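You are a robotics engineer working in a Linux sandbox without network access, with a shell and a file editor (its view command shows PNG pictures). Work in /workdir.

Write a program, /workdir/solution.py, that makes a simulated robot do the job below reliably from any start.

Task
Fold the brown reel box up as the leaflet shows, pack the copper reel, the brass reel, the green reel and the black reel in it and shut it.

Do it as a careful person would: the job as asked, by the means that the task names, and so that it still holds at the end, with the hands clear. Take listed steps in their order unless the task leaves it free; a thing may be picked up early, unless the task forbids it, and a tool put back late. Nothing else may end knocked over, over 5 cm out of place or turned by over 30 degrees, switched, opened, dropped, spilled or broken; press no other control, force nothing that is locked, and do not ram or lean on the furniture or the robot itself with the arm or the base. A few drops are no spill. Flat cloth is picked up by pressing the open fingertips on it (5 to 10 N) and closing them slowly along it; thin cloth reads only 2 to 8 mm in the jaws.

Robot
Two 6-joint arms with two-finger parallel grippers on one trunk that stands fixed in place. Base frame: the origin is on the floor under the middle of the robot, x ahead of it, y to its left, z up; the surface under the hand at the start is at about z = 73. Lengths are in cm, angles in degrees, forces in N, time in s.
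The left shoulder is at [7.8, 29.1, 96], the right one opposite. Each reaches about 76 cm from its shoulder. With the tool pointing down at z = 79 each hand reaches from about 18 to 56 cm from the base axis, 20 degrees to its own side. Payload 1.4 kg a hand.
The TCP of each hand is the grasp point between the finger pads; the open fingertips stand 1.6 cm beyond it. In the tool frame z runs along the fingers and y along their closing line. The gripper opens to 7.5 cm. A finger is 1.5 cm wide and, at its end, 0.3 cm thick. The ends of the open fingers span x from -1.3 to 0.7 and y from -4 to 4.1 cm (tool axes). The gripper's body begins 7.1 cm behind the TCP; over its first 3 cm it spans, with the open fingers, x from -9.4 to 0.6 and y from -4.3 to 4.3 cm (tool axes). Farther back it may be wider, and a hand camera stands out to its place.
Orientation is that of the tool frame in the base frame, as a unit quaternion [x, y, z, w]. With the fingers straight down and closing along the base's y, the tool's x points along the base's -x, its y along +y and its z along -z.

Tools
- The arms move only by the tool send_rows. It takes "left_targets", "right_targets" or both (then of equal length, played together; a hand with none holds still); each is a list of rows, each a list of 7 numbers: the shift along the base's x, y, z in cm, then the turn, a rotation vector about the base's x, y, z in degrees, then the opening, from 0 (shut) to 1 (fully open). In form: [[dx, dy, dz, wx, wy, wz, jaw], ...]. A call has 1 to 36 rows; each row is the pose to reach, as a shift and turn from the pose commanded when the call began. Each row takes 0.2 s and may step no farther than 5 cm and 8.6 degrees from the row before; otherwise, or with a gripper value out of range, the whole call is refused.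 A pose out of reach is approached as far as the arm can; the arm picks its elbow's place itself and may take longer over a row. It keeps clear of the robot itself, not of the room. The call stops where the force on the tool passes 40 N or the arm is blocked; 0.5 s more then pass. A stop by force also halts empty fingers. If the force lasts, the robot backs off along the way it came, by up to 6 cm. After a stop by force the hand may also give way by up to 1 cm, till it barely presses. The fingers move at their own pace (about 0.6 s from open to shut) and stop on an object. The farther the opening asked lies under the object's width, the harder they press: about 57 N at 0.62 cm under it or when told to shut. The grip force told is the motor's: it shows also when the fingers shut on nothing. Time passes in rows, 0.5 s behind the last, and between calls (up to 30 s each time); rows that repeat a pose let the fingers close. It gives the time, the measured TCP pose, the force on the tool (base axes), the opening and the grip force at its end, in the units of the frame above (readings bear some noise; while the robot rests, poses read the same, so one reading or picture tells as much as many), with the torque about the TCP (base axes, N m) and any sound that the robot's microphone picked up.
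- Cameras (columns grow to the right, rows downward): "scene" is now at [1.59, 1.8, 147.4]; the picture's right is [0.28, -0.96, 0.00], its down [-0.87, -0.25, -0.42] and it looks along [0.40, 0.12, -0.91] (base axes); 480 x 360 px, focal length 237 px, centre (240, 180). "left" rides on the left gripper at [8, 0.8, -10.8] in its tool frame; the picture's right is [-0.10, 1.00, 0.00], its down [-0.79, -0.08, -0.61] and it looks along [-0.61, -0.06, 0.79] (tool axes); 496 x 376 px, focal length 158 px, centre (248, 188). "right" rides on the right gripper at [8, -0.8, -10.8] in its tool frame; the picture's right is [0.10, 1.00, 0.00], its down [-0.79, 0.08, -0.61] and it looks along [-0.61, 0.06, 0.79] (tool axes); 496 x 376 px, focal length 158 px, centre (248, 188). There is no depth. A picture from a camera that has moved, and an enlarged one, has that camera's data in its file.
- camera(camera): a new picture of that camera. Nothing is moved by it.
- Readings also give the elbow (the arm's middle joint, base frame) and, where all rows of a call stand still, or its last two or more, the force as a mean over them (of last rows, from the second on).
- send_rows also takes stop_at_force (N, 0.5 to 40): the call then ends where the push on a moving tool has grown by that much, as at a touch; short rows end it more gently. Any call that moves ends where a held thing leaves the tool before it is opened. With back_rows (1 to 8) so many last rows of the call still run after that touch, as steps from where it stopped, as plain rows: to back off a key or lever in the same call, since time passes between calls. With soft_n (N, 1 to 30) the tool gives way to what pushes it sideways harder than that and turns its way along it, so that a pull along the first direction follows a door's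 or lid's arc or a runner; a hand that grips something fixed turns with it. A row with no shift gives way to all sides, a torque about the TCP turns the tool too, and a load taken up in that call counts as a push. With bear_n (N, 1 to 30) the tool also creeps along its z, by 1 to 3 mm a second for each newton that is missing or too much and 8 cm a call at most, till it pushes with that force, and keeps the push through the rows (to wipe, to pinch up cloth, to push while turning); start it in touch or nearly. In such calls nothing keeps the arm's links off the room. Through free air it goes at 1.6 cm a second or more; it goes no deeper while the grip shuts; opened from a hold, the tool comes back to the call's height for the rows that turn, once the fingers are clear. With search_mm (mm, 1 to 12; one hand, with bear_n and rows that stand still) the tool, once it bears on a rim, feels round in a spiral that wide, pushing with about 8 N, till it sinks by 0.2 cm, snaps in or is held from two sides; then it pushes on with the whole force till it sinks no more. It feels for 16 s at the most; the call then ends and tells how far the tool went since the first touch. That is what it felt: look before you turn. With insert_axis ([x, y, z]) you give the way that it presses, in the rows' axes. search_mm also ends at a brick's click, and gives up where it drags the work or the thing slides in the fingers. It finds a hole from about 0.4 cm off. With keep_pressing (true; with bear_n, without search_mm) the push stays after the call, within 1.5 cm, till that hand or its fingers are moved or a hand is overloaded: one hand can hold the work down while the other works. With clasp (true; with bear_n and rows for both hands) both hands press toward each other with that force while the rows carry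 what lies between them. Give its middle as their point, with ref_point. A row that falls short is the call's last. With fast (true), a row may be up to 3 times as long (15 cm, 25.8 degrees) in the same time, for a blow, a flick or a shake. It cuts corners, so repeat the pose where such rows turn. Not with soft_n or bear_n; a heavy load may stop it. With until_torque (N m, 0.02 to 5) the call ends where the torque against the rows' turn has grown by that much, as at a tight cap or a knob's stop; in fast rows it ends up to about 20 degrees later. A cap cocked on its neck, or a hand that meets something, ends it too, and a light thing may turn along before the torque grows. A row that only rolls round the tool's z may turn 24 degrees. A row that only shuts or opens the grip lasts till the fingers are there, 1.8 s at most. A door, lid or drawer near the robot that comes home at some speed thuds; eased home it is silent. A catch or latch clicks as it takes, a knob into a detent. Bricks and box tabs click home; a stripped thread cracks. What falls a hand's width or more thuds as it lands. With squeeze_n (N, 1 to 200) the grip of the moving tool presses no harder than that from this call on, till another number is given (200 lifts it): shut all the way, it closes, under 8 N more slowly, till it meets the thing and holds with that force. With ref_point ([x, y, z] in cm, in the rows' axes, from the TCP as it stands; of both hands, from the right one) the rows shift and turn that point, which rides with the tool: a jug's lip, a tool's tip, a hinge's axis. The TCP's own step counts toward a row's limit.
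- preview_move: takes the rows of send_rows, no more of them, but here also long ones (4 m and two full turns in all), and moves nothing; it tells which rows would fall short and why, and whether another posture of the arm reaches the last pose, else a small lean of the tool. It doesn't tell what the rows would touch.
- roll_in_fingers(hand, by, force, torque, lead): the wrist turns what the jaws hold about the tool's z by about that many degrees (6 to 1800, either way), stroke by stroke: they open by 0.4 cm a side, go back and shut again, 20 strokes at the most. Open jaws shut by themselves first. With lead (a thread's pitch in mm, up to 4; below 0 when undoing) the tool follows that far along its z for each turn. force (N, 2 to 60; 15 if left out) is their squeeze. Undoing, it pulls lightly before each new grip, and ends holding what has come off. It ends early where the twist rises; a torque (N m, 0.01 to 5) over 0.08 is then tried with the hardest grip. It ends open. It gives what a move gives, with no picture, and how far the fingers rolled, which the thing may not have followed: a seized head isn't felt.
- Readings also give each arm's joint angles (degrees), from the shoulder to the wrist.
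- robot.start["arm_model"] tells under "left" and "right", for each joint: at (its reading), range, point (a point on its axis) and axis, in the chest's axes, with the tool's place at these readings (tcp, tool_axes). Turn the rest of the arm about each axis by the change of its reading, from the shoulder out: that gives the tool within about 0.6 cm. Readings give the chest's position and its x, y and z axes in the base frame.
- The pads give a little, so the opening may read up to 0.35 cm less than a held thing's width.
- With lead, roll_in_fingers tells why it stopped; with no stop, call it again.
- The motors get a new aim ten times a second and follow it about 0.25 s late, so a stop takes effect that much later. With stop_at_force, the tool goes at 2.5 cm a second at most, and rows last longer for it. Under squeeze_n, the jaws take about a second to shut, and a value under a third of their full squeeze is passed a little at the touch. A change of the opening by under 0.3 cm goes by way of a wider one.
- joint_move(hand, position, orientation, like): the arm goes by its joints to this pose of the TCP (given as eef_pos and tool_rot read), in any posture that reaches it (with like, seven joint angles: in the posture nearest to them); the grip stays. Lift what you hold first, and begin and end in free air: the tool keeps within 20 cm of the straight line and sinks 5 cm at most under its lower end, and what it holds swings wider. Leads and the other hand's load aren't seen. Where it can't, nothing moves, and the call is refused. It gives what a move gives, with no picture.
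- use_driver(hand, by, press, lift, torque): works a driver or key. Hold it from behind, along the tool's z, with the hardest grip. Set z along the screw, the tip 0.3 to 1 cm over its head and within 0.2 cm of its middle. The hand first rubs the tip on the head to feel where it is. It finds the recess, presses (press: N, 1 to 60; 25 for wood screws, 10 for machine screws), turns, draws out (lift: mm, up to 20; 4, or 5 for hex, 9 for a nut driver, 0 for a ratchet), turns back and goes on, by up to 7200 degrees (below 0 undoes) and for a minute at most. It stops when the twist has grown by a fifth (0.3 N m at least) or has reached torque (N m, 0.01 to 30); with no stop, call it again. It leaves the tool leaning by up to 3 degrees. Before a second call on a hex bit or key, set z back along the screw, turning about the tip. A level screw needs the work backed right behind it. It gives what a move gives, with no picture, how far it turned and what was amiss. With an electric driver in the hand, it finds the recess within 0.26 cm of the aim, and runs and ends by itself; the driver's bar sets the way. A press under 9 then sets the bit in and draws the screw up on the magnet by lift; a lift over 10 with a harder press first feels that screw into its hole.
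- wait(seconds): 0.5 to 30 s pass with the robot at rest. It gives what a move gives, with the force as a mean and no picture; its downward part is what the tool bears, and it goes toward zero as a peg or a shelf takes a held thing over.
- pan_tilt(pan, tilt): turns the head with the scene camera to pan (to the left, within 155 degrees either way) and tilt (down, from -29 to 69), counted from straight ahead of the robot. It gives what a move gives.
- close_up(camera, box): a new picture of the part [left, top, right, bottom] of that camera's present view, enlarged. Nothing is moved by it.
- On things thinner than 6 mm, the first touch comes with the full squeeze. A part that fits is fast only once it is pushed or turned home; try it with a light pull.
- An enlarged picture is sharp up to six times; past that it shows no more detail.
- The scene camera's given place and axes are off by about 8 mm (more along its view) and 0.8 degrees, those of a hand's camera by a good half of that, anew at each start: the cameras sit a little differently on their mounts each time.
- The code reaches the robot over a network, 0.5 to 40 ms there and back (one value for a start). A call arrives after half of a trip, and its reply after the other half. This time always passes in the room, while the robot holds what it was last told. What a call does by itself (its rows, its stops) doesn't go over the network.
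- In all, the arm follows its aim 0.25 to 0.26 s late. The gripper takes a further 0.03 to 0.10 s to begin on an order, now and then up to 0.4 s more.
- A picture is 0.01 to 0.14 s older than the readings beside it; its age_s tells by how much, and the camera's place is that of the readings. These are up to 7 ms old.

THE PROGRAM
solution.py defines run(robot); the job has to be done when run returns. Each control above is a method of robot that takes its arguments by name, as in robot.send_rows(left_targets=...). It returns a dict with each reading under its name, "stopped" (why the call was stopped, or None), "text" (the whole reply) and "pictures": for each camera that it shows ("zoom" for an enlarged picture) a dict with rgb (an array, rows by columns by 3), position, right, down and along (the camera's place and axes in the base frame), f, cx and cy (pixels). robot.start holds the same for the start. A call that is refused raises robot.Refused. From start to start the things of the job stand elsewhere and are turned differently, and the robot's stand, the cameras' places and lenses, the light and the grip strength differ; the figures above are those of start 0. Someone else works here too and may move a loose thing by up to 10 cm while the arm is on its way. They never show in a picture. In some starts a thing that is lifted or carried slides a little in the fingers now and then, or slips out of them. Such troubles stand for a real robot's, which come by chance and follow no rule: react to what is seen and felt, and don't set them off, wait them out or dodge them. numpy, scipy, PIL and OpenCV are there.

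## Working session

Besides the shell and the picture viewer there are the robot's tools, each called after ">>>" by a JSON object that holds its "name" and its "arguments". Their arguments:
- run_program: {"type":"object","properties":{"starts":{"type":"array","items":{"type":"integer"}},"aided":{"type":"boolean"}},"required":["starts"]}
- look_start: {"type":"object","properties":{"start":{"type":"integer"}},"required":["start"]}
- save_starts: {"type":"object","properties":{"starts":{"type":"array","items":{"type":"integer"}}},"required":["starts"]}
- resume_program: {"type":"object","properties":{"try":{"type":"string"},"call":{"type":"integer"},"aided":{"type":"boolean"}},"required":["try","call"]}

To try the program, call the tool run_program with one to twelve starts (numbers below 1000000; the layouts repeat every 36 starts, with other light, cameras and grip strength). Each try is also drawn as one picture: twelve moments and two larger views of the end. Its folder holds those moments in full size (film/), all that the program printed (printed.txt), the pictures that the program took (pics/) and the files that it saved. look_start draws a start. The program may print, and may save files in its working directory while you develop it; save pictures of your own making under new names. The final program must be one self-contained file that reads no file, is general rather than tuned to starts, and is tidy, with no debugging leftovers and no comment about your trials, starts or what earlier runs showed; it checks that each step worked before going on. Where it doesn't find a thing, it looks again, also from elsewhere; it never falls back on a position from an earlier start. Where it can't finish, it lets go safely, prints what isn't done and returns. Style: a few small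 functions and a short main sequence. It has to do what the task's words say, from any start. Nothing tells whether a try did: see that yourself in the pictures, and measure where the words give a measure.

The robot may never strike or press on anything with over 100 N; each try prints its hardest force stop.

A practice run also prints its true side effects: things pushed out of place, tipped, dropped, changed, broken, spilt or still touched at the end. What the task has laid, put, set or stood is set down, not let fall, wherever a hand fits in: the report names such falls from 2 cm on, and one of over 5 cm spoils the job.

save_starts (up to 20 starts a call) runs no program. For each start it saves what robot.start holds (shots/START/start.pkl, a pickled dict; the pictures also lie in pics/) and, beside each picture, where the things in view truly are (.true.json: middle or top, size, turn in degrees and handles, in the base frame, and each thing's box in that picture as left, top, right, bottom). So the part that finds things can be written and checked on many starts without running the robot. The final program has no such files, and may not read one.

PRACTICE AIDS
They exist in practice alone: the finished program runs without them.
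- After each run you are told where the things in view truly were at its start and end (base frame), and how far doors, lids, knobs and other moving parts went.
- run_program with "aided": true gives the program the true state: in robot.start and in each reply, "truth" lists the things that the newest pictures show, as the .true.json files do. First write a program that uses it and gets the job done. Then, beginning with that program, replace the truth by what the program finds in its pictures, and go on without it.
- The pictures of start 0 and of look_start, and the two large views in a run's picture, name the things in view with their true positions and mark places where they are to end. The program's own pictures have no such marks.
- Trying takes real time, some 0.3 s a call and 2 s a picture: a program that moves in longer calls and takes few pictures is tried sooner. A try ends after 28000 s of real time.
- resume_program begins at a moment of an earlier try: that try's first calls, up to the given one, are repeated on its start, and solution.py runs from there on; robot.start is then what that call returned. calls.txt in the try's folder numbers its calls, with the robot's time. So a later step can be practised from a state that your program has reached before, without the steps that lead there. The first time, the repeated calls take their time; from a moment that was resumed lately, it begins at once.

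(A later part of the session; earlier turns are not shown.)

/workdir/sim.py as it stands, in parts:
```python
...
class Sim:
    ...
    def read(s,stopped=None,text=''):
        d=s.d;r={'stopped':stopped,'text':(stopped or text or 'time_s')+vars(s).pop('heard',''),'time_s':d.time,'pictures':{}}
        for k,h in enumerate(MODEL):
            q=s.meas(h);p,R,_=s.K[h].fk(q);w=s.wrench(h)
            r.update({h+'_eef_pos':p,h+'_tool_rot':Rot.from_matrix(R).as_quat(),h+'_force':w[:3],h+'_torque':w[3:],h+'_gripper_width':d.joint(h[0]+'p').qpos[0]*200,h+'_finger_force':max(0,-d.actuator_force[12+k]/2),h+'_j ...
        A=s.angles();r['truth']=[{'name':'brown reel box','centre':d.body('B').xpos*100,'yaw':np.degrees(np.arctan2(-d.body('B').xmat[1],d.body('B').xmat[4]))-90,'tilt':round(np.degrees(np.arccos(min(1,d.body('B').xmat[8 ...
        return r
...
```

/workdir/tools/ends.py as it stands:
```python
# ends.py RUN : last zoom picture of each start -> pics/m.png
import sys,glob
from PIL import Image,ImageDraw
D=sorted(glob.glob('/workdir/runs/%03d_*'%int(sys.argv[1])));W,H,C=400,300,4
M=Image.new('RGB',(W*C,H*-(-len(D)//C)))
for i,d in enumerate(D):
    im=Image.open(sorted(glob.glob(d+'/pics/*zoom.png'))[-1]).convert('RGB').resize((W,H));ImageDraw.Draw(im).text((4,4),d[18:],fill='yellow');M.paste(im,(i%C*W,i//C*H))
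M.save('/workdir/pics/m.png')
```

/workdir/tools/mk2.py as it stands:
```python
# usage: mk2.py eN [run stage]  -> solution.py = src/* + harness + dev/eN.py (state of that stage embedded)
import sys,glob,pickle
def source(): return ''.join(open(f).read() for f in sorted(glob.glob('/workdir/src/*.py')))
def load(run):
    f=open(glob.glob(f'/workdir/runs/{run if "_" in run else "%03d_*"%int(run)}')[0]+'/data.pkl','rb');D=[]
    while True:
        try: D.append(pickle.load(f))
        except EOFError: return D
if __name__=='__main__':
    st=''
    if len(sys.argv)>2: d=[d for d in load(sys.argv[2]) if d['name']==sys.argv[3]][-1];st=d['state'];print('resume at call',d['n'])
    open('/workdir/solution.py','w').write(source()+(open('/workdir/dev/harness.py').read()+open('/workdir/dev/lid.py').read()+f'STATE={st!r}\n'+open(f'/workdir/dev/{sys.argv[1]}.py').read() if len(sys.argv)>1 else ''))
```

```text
truly, parts that move: brown reel box left back ear turns from 90 (shut) to 0 (open) degrees: 0 at the start, -18.7 to 153.2 on the way, 90.4 at the end; brown reel box left side turns from 90 (shut) to 0 (open) degrees: 0 at the start, 0 to 143 on the way, 89 at the end; brown reel box left lid wing turns from 90 (shut) to 0 (open) degrees: 0 at the start, 0 to 170.7 on the way, 95.1 at the end; brown reel box right side turns from 90 (shut) to 0 (open) degrees: 0 at the start, -0.1 to 147.3 on the way, 89.6 at the end; brown reel box right front ear turns from 90 (shut) to 0 (open) degrees: -0 at the start, -29.6 to 136.9 on the way, 89.6 at the end; brown reel box back wall turns from 90 (shut) to 0 (open) degrees: -0 at the start, -4.1 to 90.5 on the way, 88.2 at the end; brown reel box front wall turns from 90 (shut) to 0 (open) degrees: -0 at the start, -0 to 90.4 on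 the way, 89.5 at the end; brown reel box right back ear turns from 90 (shut) to 0 (open) degrees: 0 at the start, -29.6 to 152.4 on the way, 89.5 at the end
True []

start 1077: the program ran to its end; ended at 545 s after 283 calls; force stops 0; side effects: none; picture: runs/106_start1077/film.png
truly, at the start (base frame, cm): brown reel box middle [44.4, 9.7, 73.1], turned -116.0 degrees; copper reel middle [32.9, -13.0, 74.0], turned 169.0 degrees; brown reel box inside top [44.6, 9.6, 73.3], turned -116.0 degrees; brass reel middle [50.4, 33.5, 74.0], turned 40.0 degrees; green reel middle [56.9, -15.3, 74.0], turned -157.0 degrees; black reel middle [35.4, 29.1, 74.0], turned 18.0 degrees; brown reel box inner wall middle [31.0, 16.3, 73.1], turned to -0.0 degrees (shut 90.0, open 0.0); brown reel box wall top middle [33.5, 15.0, 73.1], turned to -0.0 degrees (shut 90.0, open 0.0); brown reel box front wall middle [36.1, 13.7, 73.1], turned to -0.0 degrees (shut 90.0, open 0.0); brown reel box left front ear middle [41.2, 24.3, 73.1], turned to -0.0 degrees (shut 90.0, open 0.0); brown reel box left side middle [49.5, 20.2, 73.1], turned to 0.0 degrees (shut 90.0, open 0.0); brown reel box right front ear middle [31.0, 3.2, 73.1], turned to -0.0 degrees (shut 90.0, open 0.0); wire guide middle [43.5, -52.5, 74.8], turned -90.0 degrees; clamp bar middle [36.5, -57.0, 73.6], turned 0.0 degrees; brown reel box right side middle [39.3, -0.8, 73.1], turned to 0.0 degrees (shut 90.0, open 0.0); wire guide middle [43.5, -58.0, 74.8], turned -90.0 degrees
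truly, at the end (base frame, cm): brown reel box middle [36.0, -2.1, 73.1], turned 7.0 degrees; copper reel middle [40.8, -3.4, 74.3], turned -92.0 degrees; brown reel box inside top [35.9, -2.0, 73.3], turned 7.0 degrees; brass reel middle [31.2, 0.2, 74.3], turned 137.0 degrees; green reel middle [37.1, 1.0, 74.3], turned -58.0 degrees; black reel middle [34.6, -4.3, 74.3], turned 115.0 degrees; clamp bar middle [36.5, -57.0, 73.6], turned 0.0 degrees; wire guide middle [43.5, -52.5, 74.8], turned -90.0 degrees; wire guide middle [43.5, -58.0, 74.8], turned -90.0 degrees; steel thumb nut middle [36.5, -65.5, 73.7], turned -90.0 degrees; axle pin middle [44.4, -64.5, 76.3], turned -90.0 degrees; grooved roller middle [43.0, -72.5, 73.7], turned -90.0 degrees; pin rack middle [52.0, -64.5, 74.3], turned -90.0 degrees; grooved roller middle [51.6, -72.5, 73.7], turned -90.0 degrees; grooved roller middle [47.3, -79.1, 73.7], turned -90.0 degrees; slide block middle [58.0, -28.5, 73.8], turned 0.0 degrees
truly, parts that move: brown reel box inner wall turns from 90 (shut) to 0 (open) degrees: -0 at the start, -0 to 110.2 on the way, 94.3 at the end; brown reel box wall top turns from 90 (shut) to 0 (open) degrees: -0 at the start, -0 to 90.6 on the way, 85 at the end; brown reel box front wall turns from 90 (shut) to 0 (open) degrees: -0 at the start, -0 to 90.3 on the way, 89.5 at the end; brown reel box left front ear turns from 90 (shut) to 0 (open) degrees: -0 at the start, -20.4 to 142.7 on the way, 89.6 at the end; brown reel box left side turns from 90 (shut) to 0 (open) degrees: 0 at the start, 0 to 143.6 on the way, 89.2 at the end; brown reel box right front ear turns from 90 (shut) to 0 (open) degrees: -0 at the start, -28 to 141.2 on the way, 89.6 at the end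; brown reel box right side turns from 90 (shut) to 0 (open) degrees: 0 at the start, -0.1 to 146.9 on the way, 89.2 at the end; brown reel box right back ear turns from 90 (shut) to 0 (open) degrees: 0 at the start, -27.9 to 152.5 on the way, 89.8 at the end
True []

start 1086: the program ran to its end; ended at 519 s after 283 calls; force stops 0; side effects: none; picture: runs/106_start1086/film.png
truly, at the start (base frame, cm): brown reel box middle [32.9, 2.4, 73.1], turned -70.0 degrees; copper reel middle [39.7, -13.8, 74.0], turned 41.0 degrees; brown reel box inside top [33.0, 2.4, 73.3], turned -70.0 degrees; brass reel middle [37.1, 28.5, 74.0], turned 4.0 degrees; green reel middle [47.8, -17.0, 74.0], turned -65.0 degrees; black reel middle [29.4, 29.9, 74.0], turned 38.0 degrees; brown reel box left back ear middle [37.5, 16.5, 73.1], turned to 0.0 degrees (shut 90.0, open 0.0); brown reel box left side middle [28.9, 13.4, 73.1], turned to 0.0 degrees (shut 90.0, open 0.0); brown reel box left lid wing middle [46.4, 18.5, 73.1], turned to 0.0 degrees (shut 90.0, open 0.0); brown reel box left front ear middle [20.2, 10.2, 73.1], turned to -0.0 degrees (shut 90.0, open 0.0); brown reel box back wall middle [41.5, 5.5, 73.1], turned to -0.0 degrees (shut 90.0, open 0.0); wire guide middle [28.5, -52.5, 74.8], turned -90.0 degrees; brown reel box lid middle [49.7, 8.5, 73.1], turned to -0.0 degrees (shut 90.0, open 0.0); wire guide middle [28.5, -58.0, 74.8], turned -90.0 degrees; brown reel box front wall middle [24.2, -0.8, 73.1], turned to -0.0 degrees (shut 90.0, open 0.0); clamp bar middle [21.5, -57.0, 73.6], turned 0.0 degrees
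truly, at the end (base frame, cm): brown reel box middle [35.7, -2.6, 73.1], turned 8.0 degrees; green reel middle [36.7, 0.8, 74.3], turned 34.0 degrees; black reel middle [34.6, -4.8, 74.3], turned 180.0 degrees; wire guide middle [28.5, -52.5, 74.8], turned -90.0 degrees; wire guide middle [28.5, -58.0, 74.8], turned -90.0 degrees; clamp bar middle [21.5, -57.0, 73.6], turned 0.0 degrees; axle pin middle [29.4, -64.5, 76.3], turned -90.0 degrees; axle pin middle [33.2, -64.5, 76.3], turned -90.0 degrees; axle pin middle [37.0, -64.5, 76.3], turned -90.0 degrees; pin rack middle [37.0, -64.5, 74.3], turned -90.0 degrees; axle pin middle [40.8, -64.5, 76.3], turned -90.0 degrees; steel thumb nut middle [21.5, -65.5, 73.7], turned -90.0 degrees; axle pin middle [44.6, -64.5, 76.3], turned -90.0 degrees; grooved roller middle [28.0, -72.5, 73.7], turned -90.0 degrees; grooved roller middle [36.6, -72.5, 73.7], turned -90.0 degrees; slide block middle [43.0, -28.5, 73.8], turned 0.0 degrees
truly, parts that move: brown reel box left back ear turns from 90 (shut) to 0 (open) degrees: 0 at the start, -24.1 to 150.3 on the way, 89.4 at the end; brown reel box left side turns from 90 (shut) to 0 (open) degrees: 0 at the start, 0 to 145 on the way, 89.8 at the end; brown reel box left lid wing turns from 90 (shut) to 0 (open) degrees: 0 at the start, 0 to 170.7 on the way, 96.4 at the end; brown reel box left front ear turns from 90 (shut) to 0 (open) degrees: -0 at the start, -24.1 to 143.8 on the way, 89.6 at the end; brown reel box back wall turns from 90 (shut) to 0 (open) degrees: -0 at the start, -3.8 to 90.5 on the way, 87.4 at the end; brown reel box lid turns from 90 (shut) to 0 (open) degrees: -0 at the start, -9.6 to 90.8 on the way, 90.8 at the end; brown reel box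 front wall turns from 90 (shut) to 0 (open) degrees: -0 at the start, -0 to 90.4 on the way, 89.4 at the end; brown reel box right front ear turns from 90 (shut) to 0 (open) degrees: -0 at the start, -26.3 to 140.9 on the way, 89.6 at the end
True []
```

```bash
cd /workdir && cp -r src /tmp/src_106 && python3 tools/ends.py 106 && wc -l src/*.py && ls
```

```text
  376 src/10_core.py
   49 src/20_blank.py
  295 src/30_eyes.py
  166 src/40_place.py
  355 src/50_fold.py
   37 src/60_main.py
 1278 total
dev
exp
loc
mc.py
pics
runs
shots
sim.py
solution.py
src
start0
tools
```

View /workdir/pics/m.png

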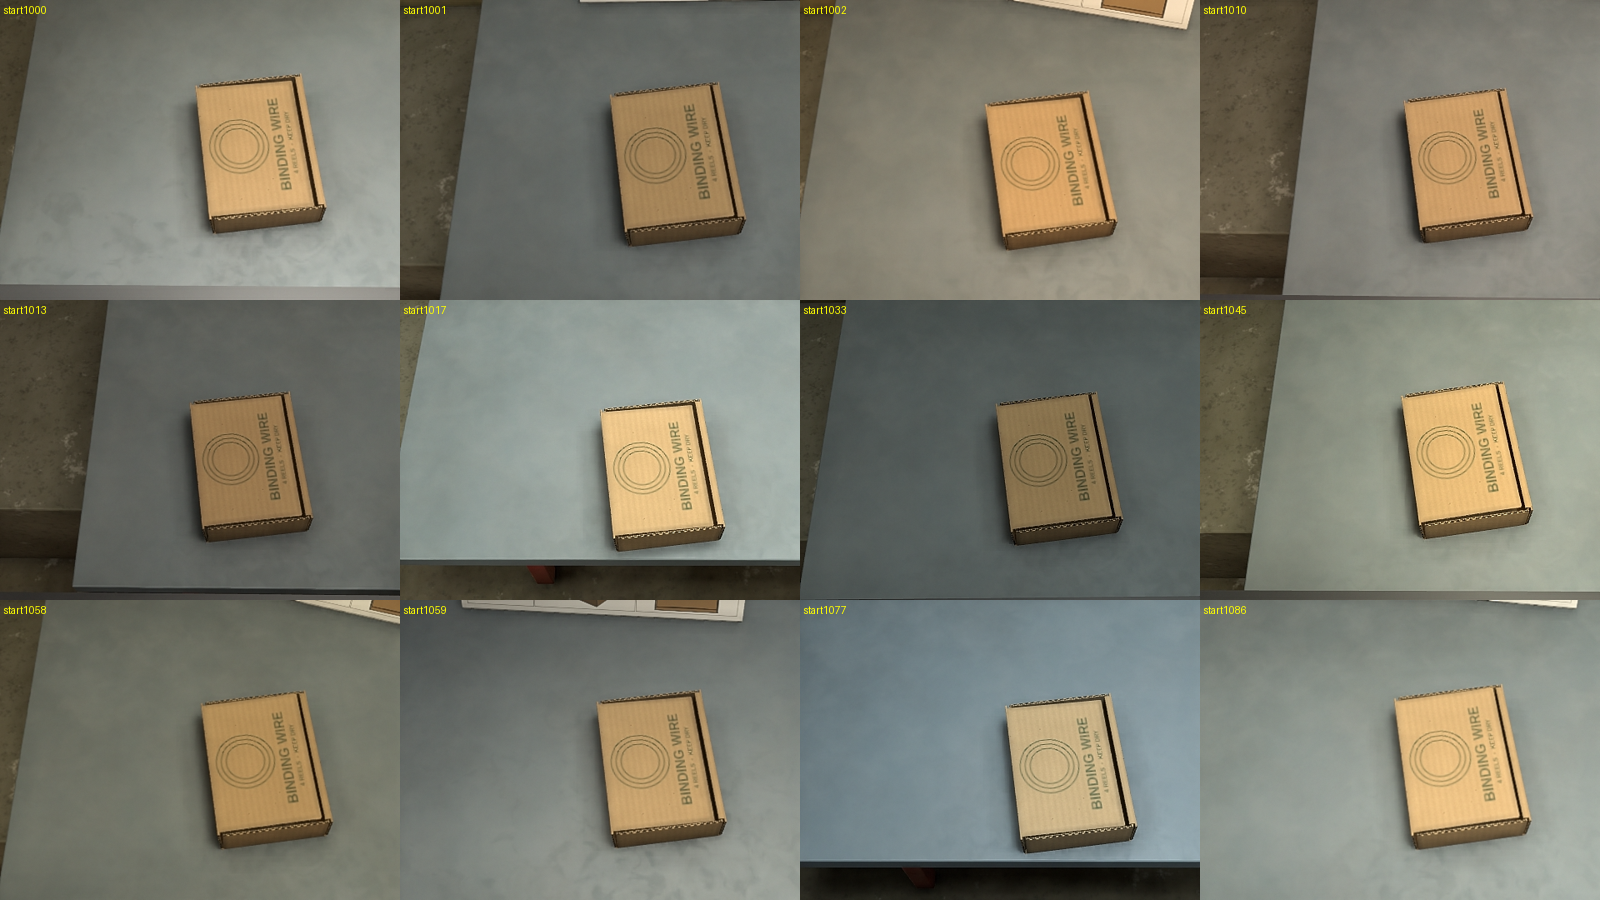

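```bash
cd /workdir && python3 tools/mk2.py && python3 -m pyflakes solution.py; python3 -c "import ast;ast.parse(open('solution.py').read())" && wc -l solution.py && cat solution.py | sed -n 1,430p
```

```text
1278 solution.py
"""Folds the reel box from its flat blank, packs the four reels and shuts the lid.

Lengths are in cm, angles in degrees, forces in N. The box frame lies on the table under the middle
of the box's floor: u points to the lid, v to the left, z up. A hand is LEFT (+1) or RIGHT (-1).
"""
from contextlib import contextmanager, suppress
from functools import partial

import cv2
import numpy as np
from scipy.ndimage import map_coordinates
from scipy.spatial import ConvexHull
from scipy.spatial.transform import Rotation

LEFT, RIGHT = 1, -1
HANDS = {LEFT: "left", RIGHT: "right"}
TABLE = 73.0


class Missed(Exception):
    """A step did not work."""


def require(condition, trouble):
    if not condition:
        raise Missed(trouble)


# ---------------------------------------------------------------- geometry

def sin(angle):
    return np.sin(np.radians(angle))


def cos(angle):
    return np.cos(np.radians(angle))


def turn(x=0.0, y=0.0, z=0.0):
    return cv2.Rodrigues(np.radians([x, y, z], dtype=float))[0]


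def rotvec(matrix):
    return Rotation.from_matrix(matrix).as_rotvec(degrees=True)


def tool(yaw=0.0, ahead=0.0, left=0.0):
    """The tool pointing down, turned by yaw, its top leaning ahead and to the left."""
    return turn(-left, ahead) @ turn(z=yaw) @ np.diag([-1.0, 1.0, -1.0])


class Frame:
    """A place and a turn in the robot's base frame."""

    def __init__(self, origin, axes=np.eye(3)):
        self.origin, self.axes = np.array(origin, float), axes

    def __matmul__(self, inner):
        return Frame(self.point(inner.origin), self.axes @ inner.axes)

    def inverse(self):
        return Frame(self.local([0, 0, 0]), self.axes.T)

    def point(self, local):
        return self.origin + np.asarray(local, float) @ self.axes.T

    def local(self, point):
        return (np.asarray(point, float) - self.origin) @ self.axes

    def hinged(self, pivot, rotation):
        return Frame(self.point(pivot - rotation @ pivot), self.axes @ rotation)

    def key(self, tip, axes=tool(), gap=0.0, finger=0, push=(0, 0, 0), pace=4.5):
        """A waypoint for the tip of one finger (+1 or -1 along the tool's y, 0 for between both).

        push is the force that it exerts there, pace the way per row that leads there.
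        """
        axes = self.axes @ axes
        top = -axes[:, 2]
        lean = top[:2] * np.degrees(np.arccos(min(top[2], 1.0))) / max(np.hypot(*top[:2]), 1e-9)
        closing = turn(lean[1], -lean[0]) @ axes[:, 1]
        yaw = np.degrees(np.arctan2(-closing[0], closing[1]))
        return np.r_[self.point(tip), yaw, lean, gap, finger, self.axes @ push, pace]


def on_table(x, y, angle=0.0):
    return Frame([x, y, TABLE], turn(z=angle))


def heading(frame):
    return np.degrees(np.arctan2(frame.axes[1, 0], frame.axes[0, 0]))


def distance(shapes, points):
    """How far points, flat or in space, lie outside of all the convex shapes; below 0 inside one."""
    faces = (ConvexHull(np.asarray(shape)[:, :points.shape[-1]]).equations for shape in shapes)
    return np.min([(points @ face[:, :-1].T + face[:, -1]).max(-1) for face in faces], axis=0)


def block(xs, ys, zs):
    return [(x, y, z) for x in xs for y in ys for z in zs]


WORLD = on_table(0, 0)
TIP, TURN, GAP, FINGER, PUSH, PACE = slice(0, 3), slice(3, 6), 6, 7, slice(8, 11), 11


# ---------------------------------------------------------------- the arms

JOINTS = [0, 1, 3, 4, 5, 6]
STIFFNESS = np.array([80, 80, 80, 10, 10, 10.0])              # N m per radian
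FRICTION_LAG = np.radians([0.36, 0.8, 0.56, 0.4, 0.72, 0.4])
SAG = np.radians([0, 0.4, 2.9, 7, 4, 0])                      # per metre of the hand's lever
LEAST_ELBOW_BEND = np.radians(25)
HAND_CENTRE = np.array([-4.0, 0.0, -11.0])
FINGER_SHAPE = np.array(block((-0.8, 0.5), (0, 0.2), [1.6]) + block((-9.4, 0.5), (0, 2.8), [-5.5]))
HAND_PARTS = [block((-9.4, 0.7), (-6.5, 6.5), (-5.5, -9)), block((-8.5, -0.5), (-4, 4), (-9, -24)),
              block((7, 10.5), (-1.8, 1.8), (-9.8, -12.8)) + [(-1, 0, -11)]]
PLATE = np.array(block((-15, 15.7), (-50, 50), (TABLE, 86.8)))  # the robot's own mounting plate


class Arm:
    """One soft arm: its kinematics, and the command that brings it to a waypoint."""

    def __init__(self, name, start):
        model, chest = start["arm_model"][name], np.array(start["chest position"])
        self.name = name
        self.zero = np.radians(model["at"])[JOINTS]
        self.limits, self.offsets = np.radians(model["range"])[JOINTS].T, np.zeros(6)
        self.limits[0, 2] = LEAST_ELBOW_BEND
        self.points = np.array(model["point"])[JOINTS] + chest
        self.axes = np.array(model["axis"])[JOINTS]
        self.tcp = Frame(model["tcp"] + chest, turn(*rotvec(np.array(model["tool_axes"]).T)))
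        self.home = self.solve(Frame([42, self.points[0, 1], 80], tool()), self.joints(start))
        self.calibrate(np.zeros(6), np.zeros(3))
        self.restart(start, start[name + "_gripper_width"])

    def joints(self, reading):
        return np.radians(reading[self.name + "_joint angles"])[JOINTS]

    def restart(self, reading, gap):
        """Takes the measured pose as the commanded one."""
        self.command = Frame(reading[self.name + "_eef_pos"],
                             Rotation.from_quat(reading[self.name + "_tool_rot"]).as_matrix())
        self.q, self.drag = self.joints(reading), np.zeros(6)
        true = self.true_pose(self.q)
        self.key = Frame(true.point([-0.15, 0, 1.6])).key([0, 0, 0], true.axes, gap)

    def chain(self, q):
        """The tool's frame, and the axis and place of each joint."""
        link, axes, points = Frame([0, 0, 0]), [], []
        for axis, point, angle in zip(self.axes, self.points, np.degrees(q - self.zero)):
            axes.append(link.axes @ axis)
            points.append(link.point(point))
            link = link.hinged(point, turn(*axis * angle))
        return link @ self.tcp, axes, points

    def forward(self, q):
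        """The tool's frame and its Jacobian (metres)."""
        pose, axes, points = self.chain(q)
        return pose, np.vstack([np.cross(axes, pose.origin - points).T / 100, np.transpose(axes)])

    def solve(self, goal, q):
        """The joint angles for a pose. Where a joint is at its end, the tool's turn gives way and its place is kept."""
        low, high = self.limits + self.offsets + [[0.04], [-0.04]]
        for _ in range(30):
            pose, jacobian = self.forward(q)
            miss = np.r_[(goal.origin - pose.origin) / 100, np.radians(rotvec(goal.axes @ pose.axes.T)) / 30]
            jacobian[3:] /= 30
            for _ in range(3):
                step = np.linalg.solve(jacobian.T @ jacobian + 1e-6 * np.eye(6), jacobian.T @ miss)
                jacobian[:, (q <= low) & (step < 0) | (q >= high) & (step > 0)] = 0
            if abs(step).max() < 3e-4:
                break
            q = np.clip(q + step * min(1, 0.4 / abs(step).max()), low, high)
        return q

    def error(self, q):
        """How far the joints truly stand from their readings."""
        pose, jacobian = self.forward(q)
        weight = np.r_[0, 0, -1, np.cross(pose.axes @ HAND_CENTRE, [0, 0, -1]) / 100]
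        return self.offsets + SAG * (jacobian.T @ weight)

    def calibrate(self, offsets, shift):
        """Sets the joints' offsets; in front of the shoulder the tool lies only by the shift from its reading."""
        self.offsets = np.radians(offsets)
        self.shift = shift + self.chain(self.home)[0].origin - self.chain(self.home + self.error(self.home))[0].origin

    def true_pose(self, q):
        return Frame(self.shift) @ self.chain(q + self.error(q))[0]

    def solids(self, reading):
        """Convex shapes round the fingers, the hand and the forearm."""
        q, gap = self.joints(reading), reading[self.name + "_gripper_width"]
        pose, points = self.true_pose(q), self.chain(q)[2] + self.shift
        fingers, cube = [(FINGER_SHAPE + [0, gap / 2, 0]) * [1, side, 1] for side in (1, -1)], block(*[(-4.5, 4.5)] * 3)
        return [*map(pose.point, fingers + HAND_PARTS), *(np.r_[points[n] + cube, points[n + 1] + cube] for n in (2, 3))]

    def aim(self, key):
        """The command under which the fingertip reaches the waypoint and pushes as asked, leaning clear of the plate."""
        axes = tool(*key[TURN])
        for _ in range(6):
            lever = axes @ [-0.15, key[FINGER] * key[GAP] / 2, 1.6]
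            q = self.solve(Frame(key[TIP] - lever - self.shift, axes), self.q)
            drag = np.clip(self.drag + (q - self.q) / np.radians(0.4), -1, 1)
            torque = self.forward(q)[1].T @ np.r_[key[PUSH], np.cross(lever, key[PUSH]) / 100]
            lead = torque / STIFFNESS + FRICTION_LAG * drag - self.error(q)
            command = self.chain(np.clip(q + lead, self.limits[0] + 0.02, self.limits[1] - 0.02))[0]
            clearance = distance([PLATE], command.point(np.vstack(HAND_PARTS))).min()
            if clearance > 0.5:
                break
            axes = turn(y=4 * (0.6 - clearance)) @ axes
        self.q, self.drag = q, drag
        return command

    def reaches(self, pose):
        q = self.solve(pose, self.solve(blend(self.chain(self.home)[0], pose, 0.5), self.home))
        spare = min(*(q - self.limits[0]), *(self.limits[1] - q))
        return np.linalg.norm(self.chain(q)[0].origin - pose.origin) < 0.1 and spare > 0.12

    def rows(self, steps):
        """The commanded poses and openings as rows for the robot."""
        begin, self.command = self.command, steps[-1][0]
        return [np.r_[pose.origin - begin.origin, rotvec(pose.axes @ begin.axes.T), np.clip(gap / 7.5, 0, 1)].tolist()
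                for pose, gap in steps]


def rows_between(a, b):
    """How many rows the way from one waypoint to the next takes."""
    way = np.linalg.norm(b[TIP] - a[TIP]) + abs(b[FINGER] * b[GAP] - a[FINGER] * a[GAP]) / 4
    swing = np.linalg.norm(rotvec(tool(*b[TURN]) @ tool(*a[TURN]).T))
    load = np.linalg.norm(b[PUSH] - a[PUSH])
    return int(np.ceil(max(way / b[PACE], max(swing, abs(b[3] - a[3])) / min(7.5, 4 * b[PACE]), load / 6, 1) - 1e-6))


def pieces(a, b, bend):
    """Into how many rows a step of the command has to be cut; a stretched arm bends its elbow far in a short step."""
    return int(max(np.linalg.norm(b.origin - a.origin) / 4.9, np.linalg.norm(rotvec(b.axes @ a.axes.T)) / 8.5, abs(bend) / 0.2)) + 1


def blend(a, b, share):
    return Frame(a.origin + (b.origin - a.origin) * share, turn(*rotvec(b.axes @ a.axes.T) * share) @ a.axes)


def parked(hand, aside=30):
    return WORLD.key([29, aside * hand, 18], gap=7.5)


class Hands:
    """Moves both arms through waypoints."""

    def __init__(self, robot):
        self.robot, self.reading = robot, robot.start
        self.arms = {hand: Arm(name, robot.start) for hand, name in HANDS.items()}
        self.adrift, self.clicks = set(), 0

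    def note(self, reading):
        self.reading = reading
        self.clicks += sum(line.count("click") for line in reading["text"].splitlines() if line.startswith("heard"))

    def grips(self, hand):
        return self.reading[HANDS[hand] + "_finger_force"] > 3

    def width(self, hand):
        return self.reading[HANDS[hand] + "_gripper_width"]

    def holds(self, hand, thickness):
        return thickness * 0.8 - 0.15 < self.width(hand) < thickness + 0.3

    def tip(self, hand):
        """Where the fingertip of the hand's last waypoint has got to."""
        arm = self.arms[hand]
        return arm.true_pose(arm.joints(self.reading)).point([-0.15, arm.key[FINGER] * self.width(hand) / 2, 1.6])

    def off_track(self, hand):
        """How far the hand is from both its command and its waypoint."""
        arm = self.arms[hand]
        return min(np.linalg.norm([arm.command.origin - self.reading[arm.name + "_eef_pos"], arm.key[TIP] - self.tip(hand)], axis=1))

    def commands(self, paths):
        """Row by row, the commanded pose and opening of each hand."""
        arms = {hand: self.arms[hand] for hand in paths}
        last = {hand: arm.command for hand, arm in arms.items()}
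        for index in range(max(map(len, paths.values()))):
            goals = {hand: path[min(index, len(path) - 1)] for hand, path in paths.items()}
            count = max(rows_between(arms[hand].key, goals[hand]) for hand in arms)
            for share in np.arange(1, count + 1) / count:
                keys = {hand: arm.key + (goals[hand] - arm.key) * share for hand, arm in arms.items()}
                elbows = {hand: arm.q[2] for hand, arm in arms.items()}
                aims = {hand: arm.aim(keys[hand]) for hand, arm in arms.items()}
                cuts = max(pieces(last[hand], aims[hand], arm.q[2] - elbows[hand]) for hand, arm in arms.items())
                for cut in range(1, cuts + 1):
                    yield {hand: (blend(last[hand], aims[hand], cut / cuts), keys[hand][GAP]) for hand in arms}
                last = aims
            for hand, arm in arms.items():
                arm.key = goals[hand]

    def move_both(self, paths, **options):
        """Plays the waypoints of one or both hands together."""
        steps = list(self.commands(paths))
        for first in range(0, len(steps), 36):
            part = steps[first:first + 36]
            targets = {HANDS[hand] + "_targets": self.arms[hand].rows([step[hand] for step in part]) for hand in paths}
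            try:
                self.note(self.robot.send_rows(**targets, **options))
                trouble = self.reading["stopped"] or self.shortfall(paths)
            except self.robot.Refused as refusal:
                trouble = str(refusal)
            if trouble:
                for hand in HANDS:
                    self.settle(hand)
                raise Missed(trouble)
            for hand in self.adrift & set(paths):
                self.anchor(hand)

    def shortfall(self, moved):
        """The trouble, if a hand has been kept far from its goal."""
        for hand in moved:
            if HANDS[hand] + " hand out of reach" in self.reading["text"]:
                self.adrift.add(hand)
                if self.off_track(hand) > 2.5:
                    return f"the {HANDS[hand]} hand does not get there"

    def move(self, hand, *path, **options):
        return self.move_both({hand: path}, **options)

    def anchor(self, hand):
        """Sets the commanded pose anew, as stops and releases shift it unseen; if that is refused, after the next move."""
        arm = self.arms[hand]
        self.adrift.add(hand)
        with suppress(self.robot.Refused):
            self.note(self.robot.joint_move(
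                hand=arm.name, position=arm.command.origin.tolist(), like=self.reading[arm.name + "_joint angles"],
                orientation=Rotation.from_matrix(arm.command.axes).as_quat().tolist()))
            self.adrift.remove(hand)

    def settle(self, hand):
        """Lets the hand rest where it has got to."""
        arm = self.arms[hand]
        arm.restart(self.reading, 0 if self.grips(hand) else self.width(hand))
        self.anchor(hand)

    def wait(self, seconds):
        self.note(self.robot.wait(seconds=seconds))

    def eased(self, hand, gap=None, back=0.0, rise=0.0):
        """The hand's last waypoint without its push, drawn back along the fingers and raised."""
        key = self.arms[hand].key.copy()
        key[TIP] += np.array([0, 0, rise]) - back * tool(*key[TURN])[:, 2]
        key[PUSH], key[PACE] = 0, 3
        key[GAP] = key[GAP] if gap is None else gap
        return key

    def let_go(self, hand, gap, back):
        """Opens the jaws and draws the hand back along its fingers."""
        self.move(hand, self.eased(hand), *[self.eased(hand, gap)] * 2, self.eased(hand, gap, back), squeeze_n=200)
        self.anchor(hand)

    def withdraw(self, aside=30, which=HANDS):
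        """The hands let go, back out and go to their sides."""
        paths = {}
        for hand in which:
            if self.arms[hand].key[GAP] < self.width(hand) - 0.08 and self.grips(hand):
                self.let_go(hand, self.width(hand) + 2, 6)
            way = np.clip(TABLE + 17 - self.arms[hand].key[2], 0, 9) / 2
            paths[hand] = [self.eased(hand), self.eased(hand, back=way), self.eased(hand, back=way, rise=way), parked(hand, aside)]
        self.move_both(paths, squeeze_n=200)
        for hand in which:
            if self.off_track(hand) > 1.2:
                self.anchor(hand)

    def retreat(self):
        """Withdraws one hand after the other, even if the way out is stopped at first."""
        for hand in [*HANDS] * 2:
            with suppress(Missed):
                self.withdraw(which=[hand])


# ---------------------------------------------------------------- the blank

CARD, DOUBLE_WALL = 0.3, 0.9
SIDE, EAR, WALL = 9.15, 6.32, 5.1
FRONT, TOP, INNER, FRONT_EDGE = -6.67, -11.78, -12.45, -17.3
BACK, LID, FLAP, FLAP_EDGE, WING = 6.64, 11.76, 24.05, 28.45, 8.7
MIDDLE = Frame([(FRONT_EDGE + FLAP_EDGE) / 2, 0, 0])


def strip(near, far, half, far_half=None):
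    return [(near, -half), (near, half), (far, far_half or half), (far, -(far_half or half))]


def make_panels():
    """Each panel's parent, a point on its crease, the crease's axis and its outline in the flat blank."""
    panels = {"floor": (None, (BACK, 0), (0, 1), strip(FRONT, BACK, SIDE)),
              "front": ("floor", (FRONT, 0), (0, 1), strip(FRONT, TOP, 9.2)),
              "top": ("front", (TOP, 0), (0, 1), strip(TOP, INNER, 8.8)),
              "inner": ("top", (INNER, 0), (0, 1), strip(INNER, FRONT_EDGE, 8.8, 8.5)),
              "back": ("floor", (BACK, 0), (0, -1), strip(BACK, LID, SIDE)),
              "lid": ("back", (LID, 0), (0, -1), strip(LID, FLAP, WING)),
              "flap": ("lid", (FLAP, 0), (0, -1), strip(FLAP, FLAP_EDGE, 8.2, 7))}
    side = np.array([(-EAR, SIDE), (EAR, SIDE), (EAR, SIDE + WALL), (-EAR, SIDE + WALL)])
    ear = np.array([(EAR, 9.5), (EAR, 14), (10.3, 14), (12.25, 12.97), (12.25, 9.5)])
    wing = np.array([(23.5, WING), (12.45, WING), (12.65, 9.6), (13.15, 10.3), (13.95, 11.05), (15.5, 12.1),
                     (17.3, 12.97), (21.8, 12.97)])
    for hand in HANDS:
        panels["side", hand] = ("floor", (0, SIDE * hand), (hand, 0), side * [1, hand])
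        panels["wing", hand] = ("lid", (LID, WING * hand), (hand, 0), wing * [1, hand])
        for end in (-1, 1):
            panels["ear", hand, end] = (("side", hand), (EAR * end, 0), (0, -end), ear * [end, hand])
    return panels


PANELS = make_panels()


def panel_frame(box, name, folds):
    """The frame that carries the flat blank's coordinates along with a panel."""
    parent, pivot, axis, _ = PANELS[name]
    base = panel_frame(box, parent, folds) if parent else box
    return base.hinged(np.r_[pivot, CARD / 2], turn(*np.multiply(axis, folds.get(name, 0))))


def box_solids(box, folds):
    return [panel_frame(box, name, folds).point([(*corner, z) for corner in outline for z in (0, CARD)])
            for name, (*_, outline) in PANELS.items()]


# ---------------------------------------------------------------- seeing
# The logarithms of red/green and green/blue, well exposed and overexposed.
python3.13: No module named pyflakes
```

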